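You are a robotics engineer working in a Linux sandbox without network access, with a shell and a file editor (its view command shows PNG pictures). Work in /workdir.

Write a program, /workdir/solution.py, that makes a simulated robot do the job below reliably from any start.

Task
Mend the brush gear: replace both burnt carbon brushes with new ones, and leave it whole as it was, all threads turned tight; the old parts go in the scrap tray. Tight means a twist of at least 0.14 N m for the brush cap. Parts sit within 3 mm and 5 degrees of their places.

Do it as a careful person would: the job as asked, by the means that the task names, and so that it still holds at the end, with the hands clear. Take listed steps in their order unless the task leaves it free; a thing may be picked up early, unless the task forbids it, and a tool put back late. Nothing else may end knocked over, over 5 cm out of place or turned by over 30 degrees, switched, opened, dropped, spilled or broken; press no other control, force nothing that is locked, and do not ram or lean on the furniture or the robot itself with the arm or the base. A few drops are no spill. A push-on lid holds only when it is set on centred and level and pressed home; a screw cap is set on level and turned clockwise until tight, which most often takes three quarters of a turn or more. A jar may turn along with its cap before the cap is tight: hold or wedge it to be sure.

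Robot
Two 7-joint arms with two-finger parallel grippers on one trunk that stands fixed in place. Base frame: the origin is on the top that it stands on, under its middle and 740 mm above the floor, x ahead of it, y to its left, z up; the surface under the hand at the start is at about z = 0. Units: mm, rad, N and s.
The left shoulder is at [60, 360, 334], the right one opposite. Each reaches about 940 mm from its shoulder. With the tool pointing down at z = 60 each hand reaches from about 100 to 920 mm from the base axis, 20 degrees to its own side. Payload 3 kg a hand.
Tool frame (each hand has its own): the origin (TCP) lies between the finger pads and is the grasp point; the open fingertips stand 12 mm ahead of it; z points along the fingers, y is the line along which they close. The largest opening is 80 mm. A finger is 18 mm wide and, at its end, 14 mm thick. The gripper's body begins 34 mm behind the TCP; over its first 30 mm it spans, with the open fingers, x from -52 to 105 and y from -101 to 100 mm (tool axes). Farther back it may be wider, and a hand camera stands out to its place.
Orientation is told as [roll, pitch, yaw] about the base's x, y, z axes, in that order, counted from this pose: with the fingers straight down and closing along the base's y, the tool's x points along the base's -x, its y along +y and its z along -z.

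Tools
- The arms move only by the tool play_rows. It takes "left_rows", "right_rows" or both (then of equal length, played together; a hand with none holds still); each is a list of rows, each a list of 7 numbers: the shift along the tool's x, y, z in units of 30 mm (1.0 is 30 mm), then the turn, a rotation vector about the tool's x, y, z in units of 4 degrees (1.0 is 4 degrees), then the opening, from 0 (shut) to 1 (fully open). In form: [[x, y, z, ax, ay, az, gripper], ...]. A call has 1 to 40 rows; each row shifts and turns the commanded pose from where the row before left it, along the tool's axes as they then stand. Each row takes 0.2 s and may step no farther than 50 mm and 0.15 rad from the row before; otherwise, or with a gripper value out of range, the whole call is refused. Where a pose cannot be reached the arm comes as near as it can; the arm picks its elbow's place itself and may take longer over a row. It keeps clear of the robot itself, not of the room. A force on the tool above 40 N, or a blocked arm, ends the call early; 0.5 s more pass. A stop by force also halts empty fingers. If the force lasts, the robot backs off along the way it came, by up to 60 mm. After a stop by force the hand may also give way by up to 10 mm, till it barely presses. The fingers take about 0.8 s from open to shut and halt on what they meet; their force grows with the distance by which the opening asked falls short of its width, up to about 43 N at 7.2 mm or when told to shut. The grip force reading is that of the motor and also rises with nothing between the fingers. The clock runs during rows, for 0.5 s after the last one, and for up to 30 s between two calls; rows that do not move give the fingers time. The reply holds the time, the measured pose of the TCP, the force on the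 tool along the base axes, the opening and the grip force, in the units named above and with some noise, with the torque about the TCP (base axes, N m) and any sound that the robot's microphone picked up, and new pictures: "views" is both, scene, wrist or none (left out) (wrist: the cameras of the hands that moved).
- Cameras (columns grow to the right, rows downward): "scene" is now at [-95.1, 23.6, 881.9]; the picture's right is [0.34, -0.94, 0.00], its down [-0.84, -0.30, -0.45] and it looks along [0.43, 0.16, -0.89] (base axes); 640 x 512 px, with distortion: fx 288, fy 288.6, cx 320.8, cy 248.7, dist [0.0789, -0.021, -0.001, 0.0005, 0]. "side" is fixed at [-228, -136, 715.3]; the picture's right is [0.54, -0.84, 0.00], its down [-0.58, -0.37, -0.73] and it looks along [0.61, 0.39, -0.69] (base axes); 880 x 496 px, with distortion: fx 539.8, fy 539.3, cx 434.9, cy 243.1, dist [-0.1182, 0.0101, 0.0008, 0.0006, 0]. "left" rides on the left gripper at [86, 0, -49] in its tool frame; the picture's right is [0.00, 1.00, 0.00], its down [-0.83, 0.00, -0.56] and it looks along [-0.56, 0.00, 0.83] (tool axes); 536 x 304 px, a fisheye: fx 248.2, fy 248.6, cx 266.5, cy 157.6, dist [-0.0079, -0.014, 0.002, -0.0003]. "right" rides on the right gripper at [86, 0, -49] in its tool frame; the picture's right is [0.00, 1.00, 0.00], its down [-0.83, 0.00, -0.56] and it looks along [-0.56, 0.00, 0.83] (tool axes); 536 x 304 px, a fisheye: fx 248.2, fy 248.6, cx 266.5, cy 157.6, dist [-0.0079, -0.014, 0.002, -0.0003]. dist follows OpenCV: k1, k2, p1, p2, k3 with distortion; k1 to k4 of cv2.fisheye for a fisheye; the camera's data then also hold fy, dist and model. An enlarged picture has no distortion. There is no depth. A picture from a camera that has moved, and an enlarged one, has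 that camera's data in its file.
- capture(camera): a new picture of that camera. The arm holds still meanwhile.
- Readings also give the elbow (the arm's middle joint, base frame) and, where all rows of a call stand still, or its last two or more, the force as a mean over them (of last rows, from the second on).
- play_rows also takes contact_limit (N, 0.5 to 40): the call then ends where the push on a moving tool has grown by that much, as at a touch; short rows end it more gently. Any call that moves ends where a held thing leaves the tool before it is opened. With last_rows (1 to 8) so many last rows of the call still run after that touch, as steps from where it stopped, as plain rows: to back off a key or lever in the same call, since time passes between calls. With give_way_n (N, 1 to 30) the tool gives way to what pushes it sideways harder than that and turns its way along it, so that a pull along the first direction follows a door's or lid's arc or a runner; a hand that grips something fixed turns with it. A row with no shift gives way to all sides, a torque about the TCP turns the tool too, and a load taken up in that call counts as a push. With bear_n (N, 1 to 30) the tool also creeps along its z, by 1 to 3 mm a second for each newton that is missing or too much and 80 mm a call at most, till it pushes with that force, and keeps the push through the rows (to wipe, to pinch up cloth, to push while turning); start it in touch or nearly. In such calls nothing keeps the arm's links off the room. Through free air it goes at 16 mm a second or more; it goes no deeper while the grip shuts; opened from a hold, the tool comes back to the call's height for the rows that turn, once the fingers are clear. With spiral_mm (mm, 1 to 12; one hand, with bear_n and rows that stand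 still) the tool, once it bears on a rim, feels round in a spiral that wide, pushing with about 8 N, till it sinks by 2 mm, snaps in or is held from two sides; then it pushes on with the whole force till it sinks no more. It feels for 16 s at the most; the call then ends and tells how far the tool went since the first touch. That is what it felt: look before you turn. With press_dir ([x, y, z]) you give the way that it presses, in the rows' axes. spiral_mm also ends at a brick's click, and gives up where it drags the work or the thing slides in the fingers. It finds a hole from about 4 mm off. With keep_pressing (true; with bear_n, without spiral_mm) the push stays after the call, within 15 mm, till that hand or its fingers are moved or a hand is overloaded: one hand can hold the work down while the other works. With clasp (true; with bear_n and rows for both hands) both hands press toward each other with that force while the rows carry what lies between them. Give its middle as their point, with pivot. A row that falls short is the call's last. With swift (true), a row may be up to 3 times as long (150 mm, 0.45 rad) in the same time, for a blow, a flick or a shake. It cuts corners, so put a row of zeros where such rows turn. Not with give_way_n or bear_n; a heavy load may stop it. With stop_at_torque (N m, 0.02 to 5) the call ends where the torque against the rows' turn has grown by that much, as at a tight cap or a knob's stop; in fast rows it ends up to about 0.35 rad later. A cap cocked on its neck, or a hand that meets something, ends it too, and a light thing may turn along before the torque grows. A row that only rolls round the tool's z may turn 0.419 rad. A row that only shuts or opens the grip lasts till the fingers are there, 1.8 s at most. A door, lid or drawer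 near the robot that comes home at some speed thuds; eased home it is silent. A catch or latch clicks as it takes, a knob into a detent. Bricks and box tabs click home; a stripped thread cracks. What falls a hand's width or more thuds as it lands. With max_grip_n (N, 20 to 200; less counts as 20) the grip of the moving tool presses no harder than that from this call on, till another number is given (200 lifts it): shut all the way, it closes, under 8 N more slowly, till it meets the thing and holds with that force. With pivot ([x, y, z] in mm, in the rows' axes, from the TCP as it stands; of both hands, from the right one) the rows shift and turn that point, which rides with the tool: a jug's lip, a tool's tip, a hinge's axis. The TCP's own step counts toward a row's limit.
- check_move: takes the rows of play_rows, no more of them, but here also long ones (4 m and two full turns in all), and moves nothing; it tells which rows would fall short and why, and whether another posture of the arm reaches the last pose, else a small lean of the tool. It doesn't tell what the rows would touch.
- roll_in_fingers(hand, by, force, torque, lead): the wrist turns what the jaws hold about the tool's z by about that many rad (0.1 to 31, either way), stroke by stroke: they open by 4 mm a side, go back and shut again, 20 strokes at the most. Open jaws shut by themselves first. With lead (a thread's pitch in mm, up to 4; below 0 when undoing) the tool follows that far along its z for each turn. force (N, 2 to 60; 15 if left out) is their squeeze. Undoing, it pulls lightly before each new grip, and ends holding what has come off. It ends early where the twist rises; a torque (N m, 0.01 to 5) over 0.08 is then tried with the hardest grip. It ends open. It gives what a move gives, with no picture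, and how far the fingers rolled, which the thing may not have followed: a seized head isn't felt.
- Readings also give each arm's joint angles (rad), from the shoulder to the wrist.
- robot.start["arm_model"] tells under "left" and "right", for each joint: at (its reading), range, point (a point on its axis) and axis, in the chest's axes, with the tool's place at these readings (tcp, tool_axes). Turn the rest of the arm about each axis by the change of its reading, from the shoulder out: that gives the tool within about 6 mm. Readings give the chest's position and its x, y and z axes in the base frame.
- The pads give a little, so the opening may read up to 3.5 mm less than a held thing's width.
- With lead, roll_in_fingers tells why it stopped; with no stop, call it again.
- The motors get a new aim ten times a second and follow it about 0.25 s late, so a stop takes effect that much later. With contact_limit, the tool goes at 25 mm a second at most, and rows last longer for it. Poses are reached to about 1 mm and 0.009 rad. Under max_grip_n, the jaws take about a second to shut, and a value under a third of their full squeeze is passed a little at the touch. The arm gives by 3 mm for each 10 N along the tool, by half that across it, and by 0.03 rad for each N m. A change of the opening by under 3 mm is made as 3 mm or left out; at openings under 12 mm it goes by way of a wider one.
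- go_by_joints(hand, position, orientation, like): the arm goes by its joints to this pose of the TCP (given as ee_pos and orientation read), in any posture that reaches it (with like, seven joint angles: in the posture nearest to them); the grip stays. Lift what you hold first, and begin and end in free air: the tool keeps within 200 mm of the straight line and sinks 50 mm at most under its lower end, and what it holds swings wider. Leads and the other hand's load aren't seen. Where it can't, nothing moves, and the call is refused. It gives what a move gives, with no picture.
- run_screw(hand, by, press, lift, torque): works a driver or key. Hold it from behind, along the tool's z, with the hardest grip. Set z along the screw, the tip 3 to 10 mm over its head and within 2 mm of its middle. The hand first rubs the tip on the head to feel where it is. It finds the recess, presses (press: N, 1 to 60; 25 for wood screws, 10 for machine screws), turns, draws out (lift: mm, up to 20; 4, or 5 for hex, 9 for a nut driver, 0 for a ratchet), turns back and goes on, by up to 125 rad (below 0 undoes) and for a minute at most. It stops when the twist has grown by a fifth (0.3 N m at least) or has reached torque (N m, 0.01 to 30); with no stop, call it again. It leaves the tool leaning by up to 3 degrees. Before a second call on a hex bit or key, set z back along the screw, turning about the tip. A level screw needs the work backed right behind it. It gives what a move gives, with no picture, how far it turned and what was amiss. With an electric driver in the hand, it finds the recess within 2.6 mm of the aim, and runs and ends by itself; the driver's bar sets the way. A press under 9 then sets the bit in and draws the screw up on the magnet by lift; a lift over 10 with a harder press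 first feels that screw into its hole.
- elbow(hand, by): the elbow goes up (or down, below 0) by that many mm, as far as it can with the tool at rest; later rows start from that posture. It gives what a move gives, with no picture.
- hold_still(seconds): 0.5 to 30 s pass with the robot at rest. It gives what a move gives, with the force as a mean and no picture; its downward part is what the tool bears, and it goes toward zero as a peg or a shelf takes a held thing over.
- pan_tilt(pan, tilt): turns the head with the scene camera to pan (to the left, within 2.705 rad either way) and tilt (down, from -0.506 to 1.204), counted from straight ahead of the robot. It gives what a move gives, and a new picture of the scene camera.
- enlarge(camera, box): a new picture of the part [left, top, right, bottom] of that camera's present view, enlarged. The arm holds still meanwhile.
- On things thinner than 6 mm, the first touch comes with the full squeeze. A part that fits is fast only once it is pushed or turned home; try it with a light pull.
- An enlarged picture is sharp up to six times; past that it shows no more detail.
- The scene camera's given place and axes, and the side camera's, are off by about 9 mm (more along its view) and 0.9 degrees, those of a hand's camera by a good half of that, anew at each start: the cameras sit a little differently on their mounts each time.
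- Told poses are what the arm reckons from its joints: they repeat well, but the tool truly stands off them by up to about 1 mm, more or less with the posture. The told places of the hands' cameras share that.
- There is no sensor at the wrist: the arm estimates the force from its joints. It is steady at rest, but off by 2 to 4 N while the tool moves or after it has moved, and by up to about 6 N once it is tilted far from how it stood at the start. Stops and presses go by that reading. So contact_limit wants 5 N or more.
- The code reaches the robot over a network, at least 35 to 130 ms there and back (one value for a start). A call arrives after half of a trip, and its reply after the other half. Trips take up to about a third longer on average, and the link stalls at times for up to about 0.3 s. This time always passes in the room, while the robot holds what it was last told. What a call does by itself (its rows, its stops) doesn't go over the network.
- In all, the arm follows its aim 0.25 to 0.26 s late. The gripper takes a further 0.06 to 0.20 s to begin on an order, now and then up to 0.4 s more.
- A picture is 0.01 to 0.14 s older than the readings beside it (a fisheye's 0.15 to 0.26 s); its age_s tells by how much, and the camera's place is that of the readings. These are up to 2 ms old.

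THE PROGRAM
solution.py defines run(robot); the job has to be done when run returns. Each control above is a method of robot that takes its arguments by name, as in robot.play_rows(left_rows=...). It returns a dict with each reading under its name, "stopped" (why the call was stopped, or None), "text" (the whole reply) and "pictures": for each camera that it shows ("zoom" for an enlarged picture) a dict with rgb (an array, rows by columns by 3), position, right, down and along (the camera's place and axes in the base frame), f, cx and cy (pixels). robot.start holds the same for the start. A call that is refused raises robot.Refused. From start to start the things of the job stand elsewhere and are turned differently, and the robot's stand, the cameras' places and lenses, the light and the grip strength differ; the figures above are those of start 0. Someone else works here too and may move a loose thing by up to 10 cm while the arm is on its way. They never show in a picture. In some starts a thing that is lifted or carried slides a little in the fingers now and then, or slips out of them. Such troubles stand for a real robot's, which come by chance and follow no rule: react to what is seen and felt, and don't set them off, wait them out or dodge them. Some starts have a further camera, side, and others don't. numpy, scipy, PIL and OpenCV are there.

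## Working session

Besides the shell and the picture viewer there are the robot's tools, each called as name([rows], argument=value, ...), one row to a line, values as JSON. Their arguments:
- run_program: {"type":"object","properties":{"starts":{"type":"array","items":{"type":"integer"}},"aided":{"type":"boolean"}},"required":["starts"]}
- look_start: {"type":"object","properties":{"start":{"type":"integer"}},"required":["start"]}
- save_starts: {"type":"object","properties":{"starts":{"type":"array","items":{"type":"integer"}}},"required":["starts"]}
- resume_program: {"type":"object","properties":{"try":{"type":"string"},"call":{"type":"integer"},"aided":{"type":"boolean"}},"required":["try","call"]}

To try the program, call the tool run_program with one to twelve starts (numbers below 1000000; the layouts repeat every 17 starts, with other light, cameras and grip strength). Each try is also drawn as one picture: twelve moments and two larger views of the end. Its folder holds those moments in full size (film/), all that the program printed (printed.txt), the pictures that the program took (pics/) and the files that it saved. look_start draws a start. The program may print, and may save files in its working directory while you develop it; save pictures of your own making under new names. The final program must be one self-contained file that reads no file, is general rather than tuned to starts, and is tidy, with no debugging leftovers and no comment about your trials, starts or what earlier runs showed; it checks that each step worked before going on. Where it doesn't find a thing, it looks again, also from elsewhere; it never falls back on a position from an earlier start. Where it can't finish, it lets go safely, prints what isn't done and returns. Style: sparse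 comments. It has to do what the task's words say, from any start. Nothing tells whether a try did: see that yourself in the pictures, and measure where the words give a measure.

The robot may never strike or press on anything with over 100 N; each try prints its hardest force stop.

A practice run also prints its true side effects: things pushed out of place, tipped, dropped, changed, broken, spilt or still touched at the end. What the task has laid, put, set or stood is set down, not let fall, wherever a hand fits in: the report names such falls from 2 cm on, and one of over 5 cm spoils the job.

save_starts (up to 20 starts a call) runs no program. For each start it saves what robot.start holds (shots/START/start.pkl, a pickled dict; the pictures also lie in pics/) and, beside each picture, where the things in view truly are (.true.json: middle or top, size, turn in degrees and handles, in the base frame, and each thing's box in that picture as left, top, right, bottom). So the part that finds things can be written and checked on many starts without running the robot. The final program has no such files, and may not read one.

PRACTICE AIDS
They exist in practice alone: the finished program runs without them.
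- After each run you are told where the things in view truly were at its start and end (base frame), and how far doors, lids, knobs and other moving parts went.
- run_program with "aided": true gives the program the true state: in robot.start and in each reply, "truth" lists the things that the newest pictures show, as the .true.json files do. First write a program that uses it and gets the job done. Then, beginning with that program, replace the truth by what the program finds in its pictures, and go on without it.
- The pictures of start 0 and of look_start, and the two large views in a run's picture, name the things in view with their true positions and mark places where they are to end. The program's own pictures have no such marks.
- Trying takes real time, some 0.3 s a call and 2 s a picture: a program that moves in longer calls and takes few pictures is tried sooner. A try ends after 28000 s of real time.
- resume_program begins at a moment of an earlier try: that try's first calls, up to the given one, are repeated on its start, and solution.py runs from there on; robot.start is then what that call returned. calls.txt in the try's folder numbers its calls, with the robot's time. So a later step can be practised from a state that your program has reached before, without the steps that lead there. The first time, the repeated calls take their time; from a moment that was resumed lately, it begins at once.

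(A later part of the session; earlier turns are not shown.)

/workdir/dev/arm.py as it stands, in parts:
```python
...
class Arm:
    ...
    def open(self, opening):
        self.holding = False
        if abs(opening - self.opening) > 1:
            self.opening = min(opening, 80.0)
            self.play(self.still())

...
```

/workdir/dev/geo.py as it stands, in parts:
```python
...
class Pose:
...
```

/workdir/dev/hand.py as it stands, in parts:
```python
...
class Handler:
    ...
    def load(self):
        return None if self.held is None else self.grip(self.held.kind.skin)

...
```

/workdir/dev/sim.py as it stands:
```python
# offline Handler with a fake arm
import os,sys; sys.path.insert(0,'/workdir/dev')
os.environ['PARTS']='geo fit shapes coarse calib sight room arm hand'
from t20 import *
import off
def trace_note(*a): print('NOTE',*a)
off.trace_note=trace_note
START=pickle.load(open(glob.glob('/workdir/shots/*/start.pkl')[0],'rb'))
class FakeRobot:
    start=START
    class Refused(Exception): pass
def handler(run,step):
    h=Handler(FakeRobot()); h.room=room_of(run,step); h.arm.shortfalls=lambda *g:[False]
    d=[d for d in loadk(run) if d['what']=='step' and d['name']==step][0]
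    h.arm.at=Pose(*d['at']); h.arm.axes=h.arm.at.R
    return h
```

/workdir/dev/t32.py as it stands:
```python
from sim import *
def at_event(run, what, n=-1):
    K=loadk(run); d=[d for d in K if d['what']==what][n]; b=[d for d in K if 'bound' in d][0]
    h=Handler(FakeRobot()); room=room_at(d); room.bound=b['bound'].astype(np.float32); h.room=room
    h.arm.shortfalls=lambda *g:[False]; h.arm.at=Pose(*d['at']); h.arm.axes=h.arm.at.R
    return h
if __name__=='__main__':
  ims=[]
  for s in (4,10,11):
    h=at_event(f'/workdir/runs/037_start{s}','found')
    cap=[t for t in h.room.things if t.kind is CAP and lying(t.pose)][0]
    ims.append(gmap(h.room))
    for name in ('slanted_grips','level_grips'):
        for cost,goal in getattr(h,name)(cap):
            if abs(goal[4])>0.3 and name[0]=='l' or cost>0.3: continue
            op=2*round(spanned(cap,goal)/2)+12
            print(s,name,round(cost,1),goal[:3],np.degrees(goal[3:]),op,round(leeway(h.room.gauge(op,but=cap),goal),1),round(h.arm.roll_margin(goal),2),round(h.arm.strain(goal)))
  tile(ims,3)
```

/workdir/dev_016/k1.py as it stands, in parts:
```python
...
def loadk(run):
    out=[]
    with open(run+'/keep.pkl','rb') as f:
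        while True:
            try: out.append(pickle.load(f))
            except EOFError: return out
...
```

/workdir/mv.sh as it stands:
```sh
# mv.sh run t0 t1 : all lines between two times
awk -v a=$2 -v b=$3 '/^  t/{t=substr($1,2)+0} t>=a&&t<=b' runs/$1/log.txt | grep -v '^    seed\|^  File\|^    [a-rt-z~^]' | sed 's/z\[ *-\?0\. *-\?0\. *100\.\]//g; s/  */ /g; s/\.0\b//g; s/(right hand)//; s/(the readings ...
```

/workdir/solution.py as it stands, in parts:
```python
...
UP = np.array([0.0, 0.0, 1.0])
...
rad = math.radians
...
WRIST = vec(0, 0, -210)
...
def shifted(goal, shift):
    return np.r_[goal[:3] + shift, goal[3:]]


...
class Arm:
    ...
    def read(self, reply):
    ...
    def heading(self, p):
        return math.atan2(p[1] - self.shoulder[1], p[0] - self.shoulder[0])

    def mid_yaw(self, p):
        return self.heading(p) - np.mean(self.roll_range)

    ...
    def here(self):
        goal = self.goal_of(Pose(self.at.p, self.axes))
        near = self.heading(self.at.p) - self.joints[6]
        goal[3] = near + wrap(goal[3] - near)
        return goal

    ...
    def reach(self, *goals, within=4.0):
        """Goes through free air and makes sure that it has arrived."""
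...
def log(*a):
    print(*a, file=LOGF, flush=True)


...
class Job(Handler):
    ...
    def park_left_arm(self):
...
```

```bash
cd /workdir; bash mv.sh 042_start59 250 325 190 | head -50; for s in 54 55; do grep -B2 -A2 'hardest press' runs/042_start$s/log.txt | sed 's/  */ /g' | cut -c1-260; done
```

```text
 t251.9 n19 p[316.9 86.5 100.9] y134.9 p-0.2 w11.8 f[ 0.9 -0.5 -1.1] e[ 190. -234. 606.] {'cl': 6} stopped in row 19 : the force on the tool changed by as much as was asked
 t252.9 n1 p[316.9 86.5 100.9] y134.9 p-0.2 w29.8 f[ 1.2 -0.4 -1.4] e[ 190. -234. 606.] 
 t253.9 n2 p[316.9 85.6 141. ] y134.9 p-0.2 w29.8 f[ 1.3 0.7 -1.4] e[ 167. -251. 623.] 
SITS 152 new brush [ 0.1 0. -1.8] 0.81 0.59 [316.4 87.8 79.2] TRUE [315, 89, 81] yaw45 tilt0
STEP fitting new brush 2 253.9 call 152
NOTE grips 148
 t257.4 n9 p[158.9 149.8 92. ] y100.2 p0 w35.6 f[ 2.7 -0.5 0.9] e[ 148. -191. 599.] 
GLANCE 155 new brush [159. 148.8 23. ] yaw10.2 -> [158. 147.6 23. ] yaw9.2 0.71 TRUE [156, 149, 23] yaw9 tilt0
 t259.8 n1 p[158. 147.5 74.8] y99.2 p0 w35.6 f[ 2.4 -0.6 -1.8] e[ 152. -181. 592.] 
 t261.8 n7 p[158.5 147.7 51.9] y99.2 p0 w35.6 f[3. 0.2 1.1] e[ 158. -167. 579.] {'cl': 12} stopped in row 7 : the force on the tool changed by as much as was asked
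 t262.6 n1 p[158.5 147.7 51.9] y99.2 p0 w29.8 f[3. 0.2 0.5] e[ 158. -168. 579.] 
 t263.6 n2 p[158.4 147. 91.5] y99.2 p0 w29.8 f[ 2.7 -0.4 -1.3] e[ 147. -192. 600.] 
NOTE LOST the fingers cannot get round a new brush
 t264.8 n1 p[158.3 147.2 91.4] y99.2 p0 w79.4 f[ 2.7 -0.5 -1.1] e[ 147. -192. 600.] 
LOST new brush [158. 147.6 23. ] yaw9.2 TRUE [156, 149, 23] yaw9 tilt0 
 t267.7 n11 p[148.1 98.2 250.1] y79.1 p0 w79.4 f[ 2.7 0.3 -0.8] e[ 40. -314. 657.] 
 t271.8 n16 p[192.7 110.7 250.5] y179.1 p-0 w79.4 f[2.4 0.2 0.4] e[ 67. -298. 655.] 
 t277.9 n26 p[112.2 125.5 250. ] y-0.9 p0 w79.4 f[ 2.8 -1. -1.4] e[ 48. -298. 654.] 
NOTE on seat 0.023137361146271077 0
FOUND new brush [158.5 148.2 23. ] yaw8.9 TRUE [156, 149, 23] yaw9 tilt0 
NOTE grips 147
 t282.4 n8 p[158.6 148.9 92.2] y8.9 p0 w43.4 f[ 2. 0.3 -1.7] e[ 158. -194. 598.] 
GLANCE 172 new brush [158.5 148.2 23. ] yaw8.9 -> [157. 149.4 23. ] yaw8.5 0.49 TRUE [156, 149, 23] yaw9 tilt0
 t284.6 n1 p[156.5 149.5 73.4] y8.5 p0 w43.4 f[ 1.9 -0.6 -0.1] e[ 162. -182. 588.] 
 t286.6 n6 p[157.7 150. 51.7] y8.5 p0 w43.4 f[2. 0.2 1.6] e[ 168. -168. 576.] {'cl': 12} stopped in row 6 : the force on the tool changed by as much as was asked
 t287.6 n1 p[157.8 150. 51.8] y8.5 p0 w37.5 f[ 1.5 -0.8 3. ] e[ 168. -169. 576.] 
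 t288.6 n2 p[157.6 149.3 90.5] y8.5 p0 w37.5 f[ 1.6 0.6 -1.9] e[ 156. -192. 597.] 
NOTE LOST the fingers cannot get round a new brush
 t289.8 n1 p[157.3 149.4 90.6] y8.5 p0 w79.7 f[ 1.3 0.4 -1.8] e[ 156. -192. 597.] 
LOST new brush [157. 149.4 23. ] yaw8.5 TRUE [156, 149, 23] yaw9 tilt0 
 t293.9 n17 p[148.2 99.7 250.2] y79.2 p0 w79.7 f[ 1.2 1. -1.6] e[ 41. -313. 657.] 
 t298 n16 p[190.5 113.1 249.9] y179.2 p-0 w79.7 f[ 0.7 0.8 -0.7] e[ 68. -296. 654.] 
 t304.1 n26 p[112. 126.8 250.1] y-0.8 p0 w79.7 f[ 1.8 0.2 -1.8] e[ 49. -296. 654.] 
NOTE on seat 0.025807830974742114 0
FOUND new brush [158.5 148.3 23. ] yaw9.6 TRUE [156, 149, 23] yaw9 tilt0 
NOTE grips 146
 t313.1 n30 p[158.2 148.5 92.2] y189.6 p-0 w43.7 f[ 2.2 0. -1.2] e[ 151. -193. 599.] 
GLANCE 189 new brush [158.5 148.3 23. ] yaw9.6 -> [159. 149. 23.] yaw6.8 0.38 TRUE [156, 149, 23] yaw9 tilt0
 t315.4 n1 p[158.8 149.1 74. ] y186.8 p-0 w43.7 f[ 2.2 -0.7 -1.4] e[ 156. -181. 590.] 
 t317.6 n7 p[158.7 150.1 51.9] y186.8 p-0 w43.7 f[-0.3 1.1 0.3] e[ 162. -167. 577.] {'cl': 12} stopped in row 7 : the force on the tool changed by as much as was asked
 t318.6 n1 p[159. 148.8 52. ] y186.8 p-0 w37.5 f[ 0.5 0. -1.6] e[ 162. -168. 578.] 
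 t319.6 n2 p[158.4 148.9 91.6] y186.8 p-0 w37.5 f[ 1.5 -1.4 -2.4] e[ 151. -192. 599.] 
NOTE LOST the fingers cannot get round a new brush
 t321 n1 p[158.4 149. 91.6] y186.8 p-0 w80 f[ 1.3 -1.4 -2.5] e[ 151. -192. 599.] 
LOST new brush [159. 149. 23.] yaw6.8 TRUE [156, 149, 23] yaw9 tilt0 
 t318.9 n2 p[302. 326.9 20.2] y55.5 p-0.0 w36.9 f[0.4 0.2 0.7] tz0.11 e[ 261. -111. 399.] {'max_grip_n': 200}
 t320.1 n3 p[302.1 327.1 32.8] y55.5 p-0.0 w36.9 f[ 0. -0.2 -0.3] tz-0.19 e[ 261. -113. 406.] 
 t327.2 n31 p[244.3 45.7 142.8] y228.8 p0.6 w36.9 f[-0.5 -0.6 0.2] tz-0.09 e[ 326. -387. 521.] the right forearm leant on something, up to 57 N hardest press of base, trunk or arm so far: 53 N stopped in row 28 (right hand): the arm was blocked (forearm on som
 t328.1 n4 p[244.4 46.1 147.7] y228.3 p0.6 w36.9 f[ 0.4 -0.7 0.9] tz-0.02 e[ 325. -389. 523.] the right forearm leant on something, up to 11 N hardest press of base, trunk or arm so far: 53 N stopped in row 2 (right hand): the arm was blocked
 t331.0 n1 p[243.6 31.7 147.2] y236.3 p0.4 w36.9 f[-0.6 0. 1.8] tz-0.14 e[ 152. -311. 644.] hardest press of base, trunk or arm so far: 53 N
 t332.4 n4 p[242.1 17.4 141.6] y244.3 p0.2 w36.9 f[-0.4 -0.3 0.9] tz0.05 e[ 156. -319. 644.] hardest press of base, trunk or arm so far: 53 N
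GRIP 190 brush cap [-0.9 -0. 6.2] -> [-0.1 0. -0.3] -0.0 0.34 0.43 [241.7 16.6 135.7] yaw154.2 z[ -0. -0. 100.] TRUE [242.0, 16.0, 135.0] yaw52.0 tilt0
 t334.2 n3 p[241.6 18.3 128.2] y244.3 p0.2 w36.9 f[-0.8 -1. 1.5] tz0.07 e[ 162. -308. 640.] {'contact_limit': 8} hardest press of base, trunk or arm so far: 53 N
 t337.4 n13 p[243.8 18. 107.3] y244.3 p0.2 w36.9 f[ 0.4 -0.9 1.4] tz0.03 e[ 186. -299. 629.] {'contact_limit': 5} hardest press of base, trunk or arm so far: 53 N stopped in row 13 (right hand): the force on the tool changed by as much as was asked
 t338.4 n2 p[243.7 18. 107.3] y244.3 p0.2 w36.9 f[2.7 0.4 0.8] tz0.04 e[ 186. -299. 629.] {'max_grip_n': 28} hardest press of base, trunk or arm so far: 53 N
 t342.3 n12 p[242.6 17.2 105.7] y-25.7 p0.0 w36.9 f[ 0.1 -0.5 3.3] tz0.08 e[ 125. -265. 640.] {'bear_n': 5, 'stop_at_torque': 0.3} hardest press of base, trunk or arm so far: 53 N
 t343.9 n1 p[242.6 17.1 104.5] y-25.7 p0.0 w46.0 f[-0.6 -1.2 1.3] tz0.09 e[ 126. -264. 639.] hardest press of base, trunk or arm so far: 53 N
 t346.9 n12 p[242.8 17.3 104.9] y244.3 p0.2 w46.0 f[-1.1 -1.8 0.6] tz0.0 e[ 189. -298. 628.] hardest press of base, trunk or arm so far: 53 N
 t347.8 n1 p[241.2 17.1 106.8] y244.3 p-0.0 w46.0 f[-1.2 -1.6 0.8] tz-0.04 e[ 187. -300. 629.] hardest press of base, trunk or arm so far: 53 N
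 t349.4 n2 p[243. 16.4 106.9] y244.3 p-0.0 w37.2 f[ 2.4 -4.1 0.6] tz-0.01 e[ 187. -300. 629.] {'max_grip_n': 28} hardest press of base, trunk or arm so far: 53 N
 t353.3 n12 p[244.3 16.6 105. ] y-25.7 p0.0 w37.2 f[ 5.7 -1.7 3.6] tz-0.08 e[ 126. -265. 639.] {'bear_n': 5, 'stop_at_torque': 0.3} hardest press of base, trunk or arm so far: 53 N
 t355.2 n1 p[244.3 16.6 105. ] y-25.7 p0.0 w46.0 f[-0.3 0. 0.3] tz-0.09 e[ 126. -265. 639.] hardest press of base, trunk or arm so far: 53 N
 t358.3 n12 p[241.8 17.4 103. ] y244.3 p-0.0 w46.0 f[-0.5 -0.5 0.5] tz-0.1 e[ 190. -297. 627.] hardest press of base, trunk or arm so far: 53 N
 t359.1 n1 p[242.2 16.2 104.9] y244.3 p-0.0 w46.0 f[-0.6 -0.4 0. ] tz-0.12 e[ 186. -298. 629.] hardest press of base, trunk or arm so far: 53 N
 t360.6 n2 p[242.8 16.1 104.9] y244.3 p-0.0 w37.2 f[ 3.8 -2.2 0.4] tz-0.09 e[ 186. -298. 629.] {'max_grip_n': 28} hardest press of base, trunk or arm so far: 53 N
 t365.6 n12 p[244.6 16.4 103.2] y-25.7 p0.0 w37.2 f[ 8.1 -2.7 5. ] tz-0.09 e[ 127. -263. 639.] {'bear_n': 5, 'stop_at_torque': 0.3} hardest press of base, trunk or arm so far: 53 N
 t367.0 n1 p[244.5 16.3 103.1] y-25.7 p0.0 w46.0 f[-1.4 -1.2 0.8] tz-0.11 e[ 127. -263. 639.] hardest press of base, trunk or arm so far: 53 N
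 t370.1 n12 p[241.8 17.1 101.6] y244.3 p-0.0 w46.0 f[-0.7 -1. 1.4] tz-0.04 e[ 188. -295. 627.] hardest press of base, trunk or arm so far: 53 N
 t370.9 n1 p[241.7 16.2 104. ] y244.3 p-0.0 w46.0 f[-1.4 -0.7 0.8] tz-0.06 e[ 184. -296. 629.] hardest press of base, trunk or arm so far: 53 N
 t372.4 n2 p[242.6 15.8 103.9] y244.3 p-0.0 w37.2 f[ 2.3 -3.1 1.3] tz-0.04 e[ 184. -296. 629.] {'max_grip_n': 28} hardest press of base, trunk or arm so far: 53 N
 t378.6 n24 p[243.6 16.8 102. ] y-25.7 p0.0 w37.2 f[ 7.1 -1. 4.7] tz0.18 e[ 126. -262. 638.] {'bear_n': 5, 'stop_at_torque': 0.3} hardest press of base, trunk or arm so far: 53 N
 t380.1 n1 p[243.5 16.8 101.9] y-25.7 p0.0 w46.4 f[-0.9 -0.5 0.6] tz-0.03 e[ 126. -262. 638.] hardest press of base, trunk or arm so far: 53 N
 t383.1 n12 p[240.8 16.8 99.8] y244.3 p-0.0 w46.4 f[-0.7 -0.4 0.4] tz-0.05 e[ 190. -295. 626.] hardest press of base, trunk or arm so far: 53 N
 t384.0 n1 p[242.9 15.9 102.8] y244.3 p-0.0 w46.4 f[-0.6 -0.3 -0.2] tz-0.17 e[ 187. -296. 628.] hardest press of base, trunk or arm so far: 53 N
 t385.4 n2 p[243. 15.8 102.7] y244.3 p-0.0 w37.2 f[-0.4 -0.4 -0.2] tz-0.15 e[ 187. -296. 628.] {'max_grip_n': 28} hardest press of base, trunk or arm so far: 53 N
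 t386.5 n24 p[243.1 16.7 102.1] y236.2 p0.2 w37.2 f[0.7 0.9 0.4] tz-0.31 e[ 184. -293. 629.] {'bear_n': 5, 'stop_at_torque': 0.3} hardest press of base, trunk or arm so far: 53 N stopped in row 2 (right hand): the torque grew by the amount asked
 t388.0 n1 p[243. 16.6 102. ] y236.2 p0.2 w46.4 f[-0.4 -1. 0.2] tz-0.16 e[ 184. -294. 629.] hardest press of base, trunk or arm so far: 53 N
 t388.9 n1 p[242.9 16.6 101.9] y244.3 p0.2 w46.4 f[-0.3 -0.9 0.7] tz-0.1 e[ 189. -296. 627.] hardest press of base, trunk or arm so far: 53 N
 t389.7 n1 p[241.8 16.2 101.4] y244.3 p0.0 w46.4 f[-0.1 -1.1 0.4] tz-0.08 e[ 189. -296. 627.] hardest press of base, trunk or arm so far: 53 N
 t391.4 n2 p[242.7 16. 101.1] y244.3 p0.0 w37.2 f[ 3.3 -1. 1. ] tz-0.1 e[ 190. -296. 627.] {'max_grip_n': 28} hardest press of base, trunk or arm so far: 53 N
 t392.4 n24 p[243.2 16.9 101. ] y238.8 p-0.0 w37.2 f[-0.3 0.1 1.9] tz-0.06 e[ 188. -294. 627.] {'bear_n': 5, 'stop_at_torque': 0.3} hardest press of base, trunk or arm so far: 53 N stopped in row 2 (right hand): the torque grew by the amount asked
 t393.9 n1 p[243.2 16.9 101. ] y238.8 p-0.0 w46.4 f[-1. -0.2 1.2] tz-0.01 e[ 188. -294. 627.] hardest press of base, trunk or arm so far: 53 N
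NOTE turned 3.037406272791762
 t395.0 n2 p[242.7 15.9 140.7] y238.8 p-0.0 w46.4 f[-0.4 -0.9 0.3] tz-0.21 e[ 141. -311. 647.] hardest press of base, trunk or arm so far: 53 N
SITS 222 brush cap [ 0.1 -0.1 -0.5] 0.71 0.51 [241.8 16.7 93.5] TRUE [244.0, 18.0, 94.0] yaw55.0 tilt0
STEP screwing on cap 2 395.0 call 222
NOTE grips 23
 t399.0 n11 p[429.7 220.9 68.8] y222.5 p-0.0 w62.3 f[-0.9 -1.6 0.3] tz-0.09 e[ 300. -186. 472.] hardest press of base, trunk or arm so far: 53 N
GLANCE 225 brush cap [430. 220. 14.] yaw-52.0 z[ 0. 0. 100.] -> [428.4 220.3 14. ] yaw3.1 z[ 0. 0. 100.] 0.55 TRUE [430.0, 221.0, 14.0] yaw-168.0 tilt0
 t400.4 n1 p[428.8 220.6 50. ] y222.6 p-0.0 w62.3 f[-1.3 -0.7 1.1] tz0.07 e[ 302. -182. 462.] hardest press of base, trunk or arm so far: 53 N
 t402.5 n7 p[427.9 220. 20. ] y222.6 p-0.0 w62.3 f[-0.8 -0.8 1.1] tz0.04 e[ 306. -176. 445.] {'contact_limit': 12} hardest press of base, trunk or arm so far: 53 N
 t403.9 n2 p[427.8 220. 20. ] y222.6 p-0.0 w37.2 f[-0.9 -0.7 1.2] tz0.05 e[ 306. -176. 445.] {'max_grip_n': 200} hardest press of base, trunk or arm so far: 53 N
 t405.2 n3 p[428.1 219.7 32.2] y222.6 p-0.0 w37.2 f[-0.3 -1.2 -0.8] tz-0.23 e[ 304. -179. 453.] hardest press of base, trunk or arm so far: 53 N
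 t409.4 n15 p[192.1 -33.4 141.5] y248.0 p0.2 w37.2 f[-0.3 -0.3 1. ] tz-0.07 e[ 177. -386. 638.] hardest press of base, trunk or arm so far: 53 N
GRIP 232 brush cap [0.6 0. 6. ] -> [ 0.2 -0.3 0.7] 0.0 0.38 0.44 [192.2 -32.5 134.8] yaw67.9 z[ -0. -0. 100.] TRUE [193.0, -31.0, 135.0] yaw-143.0 tilt0
 t411.2 n3 p[192.5 -33.3 128.3] y248.0 p0.2 w37.2 f[-0.9 0. 1.6] tz0.01 e[ 171. -366. 641.] {'contact_limit': 8} hardest press of base, trunk or arm so far: 53 N
 t414.4 n12 p[193.5 -33.6 107. ] y248.0 p0.2 w37.2 f[ 1.3 -0.6 1.9] tz0.04 e[ 153. -329. 645.] {'contact_limit': 5} hardest press of base, trunk or arm so far: 53 N stopped in row 12 (right hand): the force on the tool changed by as much as was asked
 t415.4 n2 p[193.5 -33.6 107. ] y248.0 p0.2 w37.2 f[ 3.3 -3.3 4.6] tz0.05 e[ 154. -329. 645.] {'max_grip_n': 28} hardest press of base, trunk or arm so far: 53 N
 t419.3 n12 p[195.2 -32.9 105.2] y-22.0 p0.0 w37.2 f[11.1 1.1 -2.8] tz-0.03 e[ 105. -303. 652.] {'bear_n': 5, 'stop_at_torque': 0.3} hardest press of base, trunk or arm so far: 53 N
 t420.8 n1 p[195.2 -32.8 105.2] y-22.0 p0.0 w46.4 f[-1. -0.8 2. ] tz-0.01 e[ 105. -303. 652.] hardest press of base, trunk or arm so far: 53 N
 t423.8 n12 p[192.2 -33.1 106.4] y248.0 p0.2 w46.4 f[-1.1 -1.2 1.2] tz-0.07 e[ 273. -400. 578.] hardest press of base, trunk or arm so far: 53 N
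 t424.7 n1 p[191.8 -32.3 107.5] y248.0 p-0.0 w46.4 f[-1.1 -0.9 0.7] tz-0.12 e[ 272. -399. 579.] hardest press of base, trunk or arm so far: 53 N
 t426.1 n2 p[193.6 -32.8 107.4] y248.0 p-0.0 w37.2 f[ 3.2 -2.9 0.5] tz-0.05 e[ 274. -401. 578.] {'max_grip_n': 28} hardest press of base, trunk or arm so far: 53 N
 t431.2 n12 p[194.5 -32.6 105.9] y-22.0 p-0.0 w37.2 f[5.8 0.6 1.3] tz0.13 e[ 113. -307. 652.] {'bear_n': 5, 'stop_at_torque': 0.3} hardest press of base, trunk or arm so far: 53 N
 t433.1 n1 p[194.5 -32.6 105.8] y-22.0 p-0.0 w46.4 f[-2.1 -0.7 1.3] tz0.09 e[ 113. -307. 652.] hardest press of base, trunk or arm so far: 53 N
 t436.2 n12 p[192. -32.3 105.8] y248.0 p-0.0 w46.4 f[ 0.1 -1.1 0.5] tz-0.02 e[ 286. -408. 565.] hardest press of base, trunk or arm so far: 53 N
 t437.0 n1 p[192. -32.2 105.9] y248.0 p-0.0 w46.4 f[ 0.2 -1. 0.6] tz-0.03 e[ 286. -407. 565.] hardest press of base, trunk or arm so far: 53 N
 t438.5 n2 p[193.7 -33. 106. ] y248.0 p-0.0 w37.2 f[ 3.7 -2.7 1.9] tz0.06 e[ 286. -408. 565.] {'max_grip_n': 28} hardest press of base, trunk or arm so far: 53 N
 t442.4 n12 p[194.6 -32.4 104. ] y-22.0 p-0.0 w37.2 f[ 6. -4. 3.1] tz-0.07 e[ 113. -304. 651.] {'bear_n': 5, 'stop_at_torque': 0.3} hardest press of base, trunk or arm so far: 53 N
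 t443.8 n1 p[194.6 -32.4 104. ] y-22.0 p-0.0 w46.4 f[-1. -0.8 1.2] tz-0.06 e[ 113. -304. 651.] hardest press of base, trunk or arm so far: 53 N
 t446.9 n12 p[192.6 -31.9 103.7] y248.0 p-0.0 w46.4 f[-1.1 0.2 -0.3] tz-0.02 e[ 294. -410. 557.] hardest press of base, trunk or arm so far: 53 N
 t447.7 n1 p[191.4 -32.5 103.5] y248.0 p-0.0 w46.4 f[-0.7 0.2 -0.2] tz0.02 e[ 293. -410. 557.] hardest press of base, trunk or arm so far: 53 N
 t449.4 n2 p[193.4 -33.1 104.7] y248.0 p-0.0 w37.2 f[ 4.3 -2. 3.5] tz0.04 e[ 292. -412. 558.] {'max_grip_n': 28} the right forearm leant on something, up to 8 N hardest press of base, trunk or arm so far: 53 N
 t454.8 n24 p[194.4 -32.4 102.1] y-22.0 p-0.0 w37.6 f[ 6.5 -7. 12.5] tz0.19 e[ 112. -301. 651.] {'bear_n': 5, 'stop_at_torque': 0.3} hardest press of base, trunk or arm so far: 53 N
 t456.7 n1 p[194.4 -32.3 102.1] y-22.0 p-0.0 w46.4 f[-0.6 -0.3 1. ] tz-0.01 e[ 112. -301. 651.] hardest press of base, trunk or arm so far: 53 N
 t459.7 n12 p[191.2 -33.1 100.1] y248.0 p-0.0 w46.4 f[-0.6 -0.6 0.7] tz-0.04 e[ 292. -407. 559.] hardest press of base, trunk or arm so far: 53 N
 t460.6 n1 p[192.7 -32.5 102.7] y248.0 p-0.0 w46.4 f[-1.1 -0.6 0.3] tz-0.22 e[ 291. -408. 560.] hardest press of base, trunk or arm so far: 53 N
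 t462.0 n2 p[193.5 -32.6 102.8] y248.0 p-0.0 w37.2 f[ 2.1 -4.2 2.9] tz-0.16 e[ 291. -409. 560.] {'max_grip_n': 28} hardest press of base, trunk or arm so far: 53 N
 t463.0 n24 p[193.8 -31.8 102.5] y243.0 p0.0 w37.2 f[-1.5 0.8 0.6] tz-0.23 e[ 289. -406. 562.] {'bear_n': 5, 'stop_at_torque': 0.3} hardest press of base, trunk or arm so far: 53 N stopped in row 2 (right hand): the torque grew by the amount asked
 t464.6 n1 p[193.8 -31.8 102.5] y243.0 p0.0 w46.4 f[-1.6 -0.7 0.7] tz-0.19 e[ 289. -406. 562.] hardest press of base, trunk or arm so far: 53 N
 t465.4 n1 p[193.7 -31.8 102.4] y248.0 p-0.0 w46.4 f[-1.6 -1.3 0.7] tz-0.14 e[ 291. -408. 560.] hardest press of base, trunk or arm so far: 53 N
 t466.2 n1 p[191.9 -32.7 101.5] y248.0 p0.0 w46.4 f[-1.6 -1.1 0.2] tz-0.11 e[ 291. -407. 560.] hardest press of base, trunk or arm so far: 53 N
 t467.7 n2 p[193.6 -33.1 101.5] y248.0 p0.0 w37.2 f[ 1.6 -3.6 1.2] tz-0.25 e[ 291. -407. 560.] {'max_grip_n': 28} hardest press of base, trunk or arm so far: 53 N
 t468.8 n24 p[193.7 -32.6 101.2] y238.8 p0.1 w37.2 f[-0.5 -1.3 0.7] tz-0.1 e[ 287. -404. 565.] {'bear_n': 5, 'stop_at_torque': 0.3} hardest press of base, trunk or arm so far: 53 N stopped in row 3 (right hand): the torque grew by the amount asked
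 t470.3 n1 p[193.8 -32.6 101.2] y238.8 p0.1 w46.4 f[-1.3 -1.6 0.5] tz-0.05 e[ 287. -404. 565.] hardest press of base, trunk or arm so far: 53 N
NOTE turned 3.039639921111239
 t472.4 n3 p[191.1 -32.2 130.6] y239.0 p0.4 w46.4 f[-1.6 -0.2 0.8] tz-0.06 e[ 265. -420. 582.] the right forearm leant on something, up to 24 N hardest press of base, trunk or arm so far: 53 N stopped in row 3 (right hand): the arm was blocked (forearm on some
SITS 264 brush cap [ 0.1 -0.1 -0.4] 0.74 0.50 [192.2 -32.5 93.6] TRUE [194.0, -32.0, 94.0] yaw-137.0 tilt0
STEP putting the guard back 472.4 call 264
NOTE grips 28
 t476.9 n15 p[178.2 147.1 103.8] y165.0 p0.0 w38.4 f[-1.8 -0.9 0.3] tz0.17 e[ 250. -231. 566.] hardest press of base, trunk or arm so far: 53 N
GLANCE 267 guard [178. 148. 19.4] yaw165.0 z[ 0. 0. 100.] -> [174.6 148.9 19.4] yaw165.1 z[ 0. 0. 100.] 0.60 TRUE [177.0, 150.0, 30.0] yaw-15.0 tilt0
 t478.3 n1 p[174.1 149.7 85.3] y165.1 p-0.0 w38.4 f[-0.6 -0.9 -0.2] tz0.08 e[ 255. -220. 555.] hardest press of base, trunk or arm so far: 53 N
 t480.2 n6 p[175.2 148.8 56.1] y165.1 p-0.0 w38.4 f[-1.2 -1.1 0.9] tz0.12 e[ 262. -206. 539.] {'contact_limit': 12} hardest press of base, trunk or arm so far: 53 N
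 t481.6 n2 p[175.2 148.8 56.3] y165.1 p-0.0 w13.7 f[-1.1 -1.2 1.4] tz0.1 e[ 262. -206. 539.] {'max_grip_n': 200} hardest press of base, trunk or arm so far: 53 N
 t482.9 n3 p[175. 148.9 68.2] y165.1 p-0.0 w13.7 f[-0.3 -1.9 -0.3] tz-0.13 e[ 259. -212. 547.] hardest press of base, trunk or arm so far: 53 N
 t488.2 n22 p[216.8 -8.1 184.2] y45.0 p-0.1 w13.7 f[-0.5 -0.3 0.5] tz-0.02 e[ 151. -389. 646.] hardest press of base, trunk or arm so far: 53 N
GRIP 274 guard [-0.5 -0. 36.9] -> [0. 0. 0.] 0.0 0.28 0.58 SLID [217.3 -7.6 147.3] yaw44.8 z[ -0. -0. 100.] TRUE [216.0, -8.0, 158.0] yaw-135.0 tilt0
NOTE MISS guard
 t492.7 n9 p[178.4 128.4 84.3] y75.0 p-0.1 w13.7 f[-1.2 -0.5 1.3] tz0.02 e[ -6. -164. 587.] hardest press of base, trunk or arm so far: 53 N
 t494.4 n5 p[176.7 130.7 68.2] y75.0 p-0.1 w13.7 f[-0.6 -0.9 0.9] tz0.07 e[ -9. -152. 577.] {'contact_limit': 8} hardest press of base, trunk or arm so far: 53 N
 t497.3 n16 p[178.6 129.7 56.7] y75.0 p-0.1 w13.7 f[-1.4 -0.4 0.5] tz0.07 e[ -4. -145. 572.] {'contact_limit': 6} hardest press of base, trunk or arm so far: 53 N stopped in row 12 (right hand): the force on the tool changed by as much as was asked
 t498.4 n1 p[177.4 129.3 56.6] y75.0 p-0.1 w31.5 f[-1.5 -0.5 0.1] tz0.04 e[ -4. -146. 572.] hardest press of base, trunk or arm so far: 53 N
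 t499.4 n2 p[177.5 129.1 95.8] y75.0 p-0.1 w31.5 f[-1.8 0. 0. ] tz0.14 e[ -2. -172. 594.] hardest press of base, trunk or arm so far: 53 N
NOTE grips 23
 t501.6 n6 p[178.2 130.5 104.2] y75.0 p-0.0 w37.6 f[-1.3 -1. 1.1] tz0.02 e[ -1. -177. 598.] hardest press of base, trunk or arm so far: 53 N
GLANCE 284 guard [178. 130. 19.4] yaw75.0 z[ 0. 0. 100.] -> [176. 128.5 19.4] yaw74.8 z[ 0. 0. 100.] 0.64 TRUE [178.0, 129.0, 30.0] yaw-105.0 tilt0
 t503.2 n1 p[176.2 128.2 86.7] y74.8 p-0.0 w37.6 f[-1.3 0.3 1.5] tz0.21 e[ -5. -167. 589.] hardest press of base, trunk or arm so far: 53 N
 t505.2 n7 p[176.1 128.3 55.3] y74.8 p-0.0 w37.6 f[-1.7 -1.6 0.9] tz0.16 e[ -8. -145. 571.] {'contact_limit': 12} hardest press of base, trunk or arm so far: 53 N
 t506.7 n2 p[176.1 128.3 55.4] y74.8 p-0.0 w13.7 f[-1.6 -1.6 0.9] tz0.16 e[ -8. -145. 571.] {'max_grip_n': 200} hardest press of base, trunk or arm so far: 53 N
 t507.9 n3 p[175.8 128.1 67.8] y74.8 p-0.0 w13.7 f[-0.6 -0.9 -0.7] tz-0.19 e[ -8. -154. 578.] hardest press of base, trunk or arm so far: 53 N
 t510.9 n11 p[216.7 -7.6 183.1] y45.0 p-0.1 w13.7 f[-1.7 -0.3 0.7] tz0.04 e[ 162. -392. 643.] hardest press of base, trunk or arm so far: 53 N
GRIP 291 guard [-0.1 0. 36. ] -> [0.9 1. 0.4] 0.1 0.59 0.59 [215.3 -7.5 146.7] yaw44.9 z[ 0. 0. 100.] TRUE [217.0, -7.0, 158.0] yaw-135.0 tilt0
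 t512.5 n1 p[218.9 -8.8 174.3] y45.0 p-0.2 w13.7 f[-1.4 -0.9 1.1] tz0.04 e[ 159. -383. 644.] hardest press of base, trunk or arm so far: 53 N
 t514.5 n7 p[218.3 -8.2 139.6] y45.0 p-0.2 w13.7 f[-0.7 -1.7 0.3] tz0.12 e[ 142. -337. 649.] {'contact_limit': 8} hardest press of base, trunk or arm so far: 53 N
 t516.8 n11 p[218.5 -8.1 130.6] y45.0 p-0.2 w13.7 f[-0.4 -0.6 1. ] tz0.03 e[ 134. -323. 650.] {'contact_limit': 8} hardest press of base, trunk or arm so far: 53 N stopped in row 8 (right hand): the force on the tool changed by as much as was asked
 t519.1 n8 p[218.4 -7.8 129.4] y45.0 p-0.2 w13.7 f[ -3.2 -10.4 17.7] tz-0.04 e[ 132. -320. 650.] {'bear_n': 18} heard: snap hardest press of base, trunk or arm so far: 53 N
 t520.5 n1 p[218.5 -7.9 129.3] y45.0 p-0.2 w31.5 f[-0.5 -0.8 1.1] tz-0.01 e[ 132. -320. 650.] hardest press of base, trunk or arm so far: 53 N
 t522.0 n4 p[218.2 -8.3 196.6] y45.0 p-0.2 w31.5 f[-1. -0.7 0.1] tz-0.15 e[ 169. -408. 638.] hardest press of base, trunk or arm so far: 53 N
SITS 298 guard [-0.4 -0. -0.3] 0.98 0.75 [216.8 -7.9 93.1] TRUE [219.0, -7.0, 104.0] yaw-135.0 tilt0
STEP taking the hand away 522.0 call 298
 t524.8 n7 p[217.2 -7.6 259.7] y45.0 p0.0 w31.5 f[-1.1 -1. 1.5] tz-0.22 e[ 176. -453. 625.] hardest press of base, trunk or arm so far: 53 N
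STEP end 524.8 call 300
```

```bash
cd /workdir; bash mv.sh 042_start59 55 75 150 | tail -8; python - <<'E'
import sys; sys.path.insert(0,'/workdir/dev')
from t32 import *
for d in loadk('/workdir/runs/042_start59'):
    g=[t for t in d['truth'] if t['name']=='brush guard' and 'centre' in t]
    if 'things' in d and d['call']<160:
        p=[p for n,p in d['things'] if n=='guard'][0]
        if g: print(d['what'],d['call'],p and (p[0].round(),round(math.degrees(Pose(*p).yaw))),g[0]['centre'],g[0]['yaw'])
E
grep -l 'leant' runs/*/log.txt | tr '\n' ' '; grep -h -m1 'force.*above\|over 40\|40 N' runs/042_start55/log.txt | cut -c1-300
```

```text
 t58.5 n2 p[291.3 63.7 130.9] y44.9 p-0 w13.6 f[ 1.5 -0.4 -0.9] e[ 125. -243. 632.] {'max_grip_n': 200} heard: pop
 t62.2 n8 p[290.8 63.7 177. ] y44.9 p-0 w13.6 f[ 2.1 -1.3 -1.7] e[ 108. -272. 645.] 
 t65.1 n11 p[232.4 184.4 84.8] y74.9 p-0.1 w13.6 f[ 2.1 -0.8 -0.6] e[ 135. -158. 579.] 
 t66.5 n4 p[232. 184.2 69.1] y74.9 p-0.1 w13.6 f[ 1.9 -1. 0.4] e[ 138. -150. 571.] {'cl': 8}
 t69.5 n17 p[231.9 184.5 56.9] y74.9 p-0.1 w13.6 f[-0.3 0.1 2.4] e[ 140. -143. 565.] {'cl': 6} stopped in row 12 : the force on the tool changed by as
 t70.7 n1 p[231.9 184.4 56.8] y74.9 p-0.1 w31.6 f[0.2 0.4 1.6] e[ 140. -143. 565.] 
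 t71.6 n2 p[231.7 183.3 96.6] y74.9 p-0.1 w31.6 f[-0.2 0.4 -1.4] e[ 133. -165. 585.] 
STEP unscrewing cap 1 71.6 call 42
step 28 (array([292.,  63.,  93.]), 45) [290.0, 64.0, 104.0] -135.0
step 28 (array([292.,  63.,  93.]), 45) [290.0, 64.0, 104.0] -135.0
sits 31 (array([292.,  63.,  93.]), 45) [290.0, 64.0, 104.0] -135.0
step 42 (array([232., 184.,  19.]), 75) [290.0, 64.0, 104.0] -135.0
sits 45 (array([232., 184.,  19.]), 75) [231.0, 184.0, 30.0] -105.0
step 71 (array([232., 184.,  19.]), 75) [231.0, 184.0, 30.0] -105.0
sits 74 (array([232., 184.,  19.]), 75) [231.0, 184.0, 30.0] -105.0
step 100 (array([232., 184.,  19.]), 75) [231.0, 184.0, 30.0] -105.0
sits 103 (array([232., 184.,  19.]), 75) [231.0, 184.0, 30.0] -105.0
glance 110 (array([232., 184.,  19.]), 75) [231.0, 184.0, 30.0] -105.0
glance 118 (array([232., 184.,  19.]), 75) [231.0, 184.0, 30.0] -105.0
step 118 (array([232., 184.,  19.]), 75) [231.0, 184.0, 30.0] -105.0
sits 121 (array([232., 184.,  19.]), 75) [231.0, 184.0, 30.0] -105.0
glance 128 (array([232., 184.,  19.]), 75) [231.0, 184.0, 30.0] -105.0
glance 136 (array([232., 184.,  19.]), 75) [231.0, 184.0, 30.0] -105.0
step 136 (array([232., 184.,  19.]), 75) [231.0, 184.0, 30.0] -105.0
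glance 139 (array([232., 184.,  19.]), 75) [231.0, 184.0, 30.0] -105.0
grip 146 (array([232., 184.,  19.]), 75) [231.0, 184.0, 30.0] -105.0
sits 152 (array([232., 184.,  19.]), 75) [231.0, 184.0, 30.0] -105.0
step 152 (array([232., 184.,  19.]), 75) [231.0, 184.0, 30.0] -105.0
glance 155 (array([232., 184.,  19.]), 75) [198.0, 134.0, 30.0] -105.0
runs/016_start24/log.txt runs/016_start28/log.txt runs/018_start1/log.txt runs/036_start31/log.txt runs/038_start3/log.txt runs/039_start11/log.txt runs/041_start3/log.txt runs/042_start54/log.txt   t379.1 n12 p[300.5  74.3 106. ] y223.6 p-0.4 w37.3 f[0.9 3.3 0. ] tz0.04 e[ 245. -284.  592.] {'bear_n': 5, 'stop_at_torque': 0.3} stopped in row 2 (right hand): the force on the tool passed its limit at 40 N (the readings are from after the stop)
```

```bash
cd /workdir; for r in 036_start31 038_start3 039_start11 041_start3 042_start54; do echo $r; grep -B1 'leant' runs/$r/log.txt | grep '^  t' | sed 's/hardest press.*//; s/  */ /g; s/f\[[^]]*\] tz[-0-9.]* //; s/the right //' | cut -c1-150 | head -6; done; python - <<'E'
import pickle,glob,numpy as np
s=pickle.load(open(glob.glob('/workdir/shots/*/start.pkl')[0],'rb'))
m=s['arm_model']['right']; np.set_printoptions(suppress=True,precision=2)
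for k in m: print(k,np.array(m[k]).tolist())
E
grep -B3 -A6 'passed its limit' runs/042_start55/log.txt | sed 's/  */ /g' | cut -c1-170
```

```text
036_start31
 t80.2 n3 p[271. 255.8 27.9] y262.3 p-28.0 w19.1 e[218. -82. 402.] 
 t84.8 n17 p[299.7 304.2 70.6] y232.3 p61.8 w19.1 e[ 232. -135. 497.] forearm leant on something, up to 13 N
 t85.7 n2 p[299. 304.1 70.6] y232.3 p61.8 w19.1 e[ 232. -135. 497.] forearm leant on something, up to 20 N
 t86.7 n2 p[299.4 304.1 70.7] y232.3 p61.8 w19.1 e[ 232. -135. 497.] forearm leant on something, up to 41 N 
 t87.7 n5 p[299.1 304.6 71.6] y232.5 p62.8 w19.1 e[ 232. -135. 497.] {'contact_limit': 8} forearm leant on something, up to 46 N 
 t114.8 n3 p[299.4 303.6 84.1] y232.5 p62.8 w19.1 e[ 229. -139. 505.] forearm leant on something, up to 5 N 
038_start3
 t445.6 n8 p[218.5 -6.4 230.3] y-35.0 p0.0 w80.0 e[ 114. -410. 652.] 
 t453.1 n37 p[219.8 -6. 229.5] y167.9 p0.2 w80.0 e[ 239. -453. 591.] forearm leant on something, up to 65 N 
 t455.3 n4 p[219.7 -6.3 279.4] y168.0 p0.3 w80.0 e[ 224. -471. 594.] forearm leant on something, up to 35 N 
 t466.9 n14 p[218.9 -6. 339.2] y45.0 p-0.0 w80.0 e[ 139. -472. 631.] 
 t471.3 n17 p[299. -60. 339.9] y88.6 p-0.0 w80.0 e[ 162. -516. 602.] forearm leant on something, up to 85 N 
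039_start11
 t459.5 n1 p[294.4 314.5 44.4] y240.0 p35.0 w62.3 e[ 274. -144. 453.] 
 t461.5 n7 p[299.6 334.1 26.9] y240.0 p35.0 w62.3 e[ 273. -131. 428.] {'contact_limit': 12} forearm leant on something, up to 39 N 
 t462.3 n1 p[298.7 335. 27.3] y240.3 p35.6 w55.2 e[ 273. -131. 428.] forearm leant on something, up to 40 N 
 t463.5 n3 p[287.6 314.4 59.3] y240.3 p35.6 w55.2 e[ 269. -146. 466.] forearm leant on something, up to 5 N 
 t485.3 n1 p[295.3 315.2 44.2] y240.0 p35.0 w62.0 e[ 270. -141. 455.] 
 t487.1 n6 p[300.1 333.9 27.5] y240.0 p35.0 w62.0 e[ 270. -129. 430.] {'contact_limit': 12} forearm leant on something, up to 36 N 
041_start3
 t286.1 n11 p[148.6 -51.5 249.9] y73.9 p-0.0 w80.0 e[ 161. -500. 611.] 
 t288.4 n16 p[169.3 -47.6 250.5] y120.9 p-0.1 w80.0 e[ 205. -504. 589.] forearm leant on something, up to 13 N stopped in row 8 (right hand): the arm 
 t290.2 n4 p[169.2 -48.1 254.7] y121.0 p0.3 w80.0 e[ 191. -503. 597.] forearm leant on something, up to 45 N 
042_start54
 t320.1 n3 p[302.1 327.1 32.8] y55.5 p-0.0 w36.9 e[ 261. -113. 406.] 
 t327.2 n31 p[244.3 45.7 142.8] y228.8 p0.6 w36.9 e[ 326. -387. 521.] forearm leant on something, up to 57 N 
 t328.1 n4 p[244.4 46.1 147.7] y228.3 p0.6 w36.9 e[ 325. -389. 523.] forearm leant on something, up to 11 N 
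 t447.7 n1 p[191.4 -32.5 103.5] y248.0 p-0.0 w46.4 e[ 293. -410. 557.] 
 t449.4 n2 p[193.4 -33.1 104.7] y248.0 p-0.0 w37.2 e[ 292. -412. 558.] {'max_grip_n': 28} forearm leant on something, up to 8 N 
 t472.4 n3 p[191.1 -32.2 130.6] y239.0 p0.4 w46.4 e[ 265. -420. 582.] forearm leant on something, up to 24 N 
at [0.93846, -0.40649, -0.50091, 2.49984, -0.22515, 1.01491, 0.59306]
range [[-2.86234, 2.86234], [-1.72788, 1.72788], [-2.86234, 2.86234], [0.10472, 3.03687], [-2.86234, 2.86234], [-0.57596, 3.12414], [-3.64774, 2.07694]]
point [[60.0, -360.0, 0.0], [60.0, -360.0, 0.0], [-13.9, -460.8, 290.3], [57.4, -430.6, 318.9], [373.3, -239.9, 184.4], [373.3, -239.9, 184.4], [446.2, -190.7, 77.3]]
axis [[0.0, 0.0, 1.0], [-0.8066, 0.5911, 0.0], [-0.2337, -0.3189, 0.9185], [-0.4468, 0.8742, 0.1899], [0.7041, 0.4746, -0.5281], [-0.5588, 0.8293, 0.0003], [-0.0005, 0.0, -1.0]]
slides [False, False, False, False, False, False, False]
tcp [446.2, -190.7, -22.7]
tool_axes [[-1.0, 0.0001, 0.0005], [0.0001, 1.0, 0.0], [-0.0005, 0.0, -1.0]]
 t374.1 n3 p[300.6 73.6 128.6] y241.0 p-0.1 w37.3 f[ 1.4 1.7 -0.9] tz0.21 e[ 240. -299. 599.] {'contact_limit': 8}
 t377.1 n12 p[300.9 74.2 108.4] y241.0 p-0.1 w37.3 f[ 0.3 1.2 -1. ] tz0.17 e[ 252. -291. 589.] {'contact_limit': 5} stopped in row 12 (right hand): the force on the tool 
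 t378.1 n2 p[301. 74. 108.4] y241.0 p-0.1 w37.3 f[ 1.6 0.4 -1.5] tz0.16 e[ 252. -291. 589.] {'max_grip_n': 28}
 t379.1 n12 p[300.5 74.3 106. ] y223.6 p-0.4 w37.3 f[0.9 3.3 0. ] tz0.04 e[ 245. -284. 592.] {'bear_n': 5, 'stop_at_torque': 0.3} stopped in row 2 (right hand): the force
 t380.3 n1 p[300.5 74.3 106. ] y223.6 p-0.4 w46.3 f[0.1 2.8 0.6] tz0.07 e[ 245. -284. 592.] 
 t381.1 n1 p[300.2 74.2 106. ] y241.0 p-0.4 w46.3 f[0.9 1.6 0.6] tz0.05 e[ 255. -290. 587.] 
 t381.8 n1 p[301.8 74.6 107.1] y241.0 p-0.0 w46.3 f[ 2.2 2.4 -0.2] tz0.08 e[ 254. -291. 588.] 
 t383.2 n2 p[300.9 74.7 107. ] y241.0 p-0.0 w37.4 f[ 2.3 4.4 -0.1] tz0.07 e[ 254. -291. 588.] {'max_grip_n': 28}
 t389.0 n24 p[300.2 74.7 105.6] y-29.0 p0.0 w37.4 f[-3.3 1.8 2.9] tz0.29 e[ 154. -228. 617.] {'bear_n': 5, 'stop_at_torque': 0.3}
 t390.4 n1 p[300.2 74.7 105.5] y-29.0 p0.0 w46.4 f[1.2 0.6 0. ] tz0.26 e[ 154. -228. 617.] 
```

```bash
cd /workdir; cat > dev/exp_elbow.py <<'E'


def run(robot):
    job = Job(robot); arm = job.arm
    job.park_left_arm()
    arm.reach(shifted(arm.here, UP * max(0, 340 - arm.at.p[2])))
    def lat():
        h = arm.heading(arm.at(WRIST)); d = arm.elbow[:2] - arm.shoulder
        return round(d[0] * math.sin(h) - d[1] * math.cos(h))
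    def say(s): log('X', s)
    def up():
        t = arm.reply['time']; arm.read(robot.elbow(hand='right', by=300)); return f'up>{lat()}({arm.reply["time"]-t:.1f}s)'
    def roll(total, chunk, rate, limit=150):
        s = [f'{math.degrees(arm.here[3]):.0f}:{lat()}']
        for _ in range(round(abs(total) / chunk)):
            arm.roll(rad(chunk) * np.sign(total), rate=rate); s.append(f'{math.degrees(arm.here[3]):.0f}:{lat()}')
            if lat() > limit: s.append(up())
        say(f'{arm.at.p.round()} chunk {chunk} rate {rate} ' + ' '.join(s) + f' j{np.round(arm.joints,1)}')
    for p in ([260, 40, 200], [193, -33, 170], [219, -7, 230], [219, -7, 340]):
        arm.reach(np.r_[p, arm.mid_yaw(p) - rad(135), 0])
        say(f'{lat()} ' + up())
        roll(-270, 45, 0.41); roll(270, 45, 0.41)
        if p[2] < 200:
            roll(-270, 45, 0.14); roll(270, 135, 0.41); roll(-270, 90, 0.41); roll(270, 270, 0.41)
    for p in ([299, -60, 340], [148, -51, 250], [169, -47, 250], [120, 60, 250], [180, 0, 250]):
        arm.reach(np.r_[p, arm.mid_yaw(p) - rad(90), 0])
        say(f'{lat()} ' + up())
        roll(-135, 45, 0.14, 120); roll(135, 45, 0.14, 120)
E
cat dev/{geo,fit,shapes,coarse,calib,sight,room,arm,dbg,hand,job,exp_elbow}.py > solution.py
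```

```text
(no output)
```

run_program(starts=[3], aided=true)

```text
start 3: the program ran to its end; ended at 154 s after 111 calls; force stops 0; side effects: none; picture: runs/043_start3/film.png
truly, at the start (base frame, mm): new carbon brush middle [94.0, 56.0, 23.0], turned -133.0 degrees; new carbon brush middle [189.0, 81.0, 23.0], turned 163.0 degrees; brush guard middle [219.0, -7.0, 104.0], turned -135.0 degrees; scrap top [369.0, 123.0, 4.0], turned 135.0 degrees; leaflet middle [510.0, -24.0, 133.0], turned -135.0 degrees; blue coil middle [520.0, 322.0, 12.0], turned -139.0 degrees; hand nut middle [562.0, 244.0, 8.0], turned -135.0 degrees; red coil middle [583.0, 392.0, 12.0], turned -155.0 degrees; connection board middle [651.0, 297.0, 9.0], turned -135.0 degrees; yellow coil middle [453.0, 389.0, 12.0], turned -116.0 degrees; blue coil middle [520.0, 463.0, 12.0], turned -150.0 degrees; scrap tray middle [369.0, 123.0, 15.0], turned 135.0 degrees
truly, at the end (base frame, mm): new carbon brush middle [94.0, 56.0, 23.0], turned -133.0 degrees; new carbon brush middle [189.0, 81.0, 23.0], turned 163.0 degrees; brush guard middle [219.0, -7.0, 104.0], turned -135.0 degrees; scrap top [369.0, 123.0, 4.0], turned 135.0 degrees; scrap tray middle [369.0, 123.0, 15.0], turned 135.0 degrees; leaflet middle [510.0, -24.0, 133.0], turned -135.0 degrees
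```

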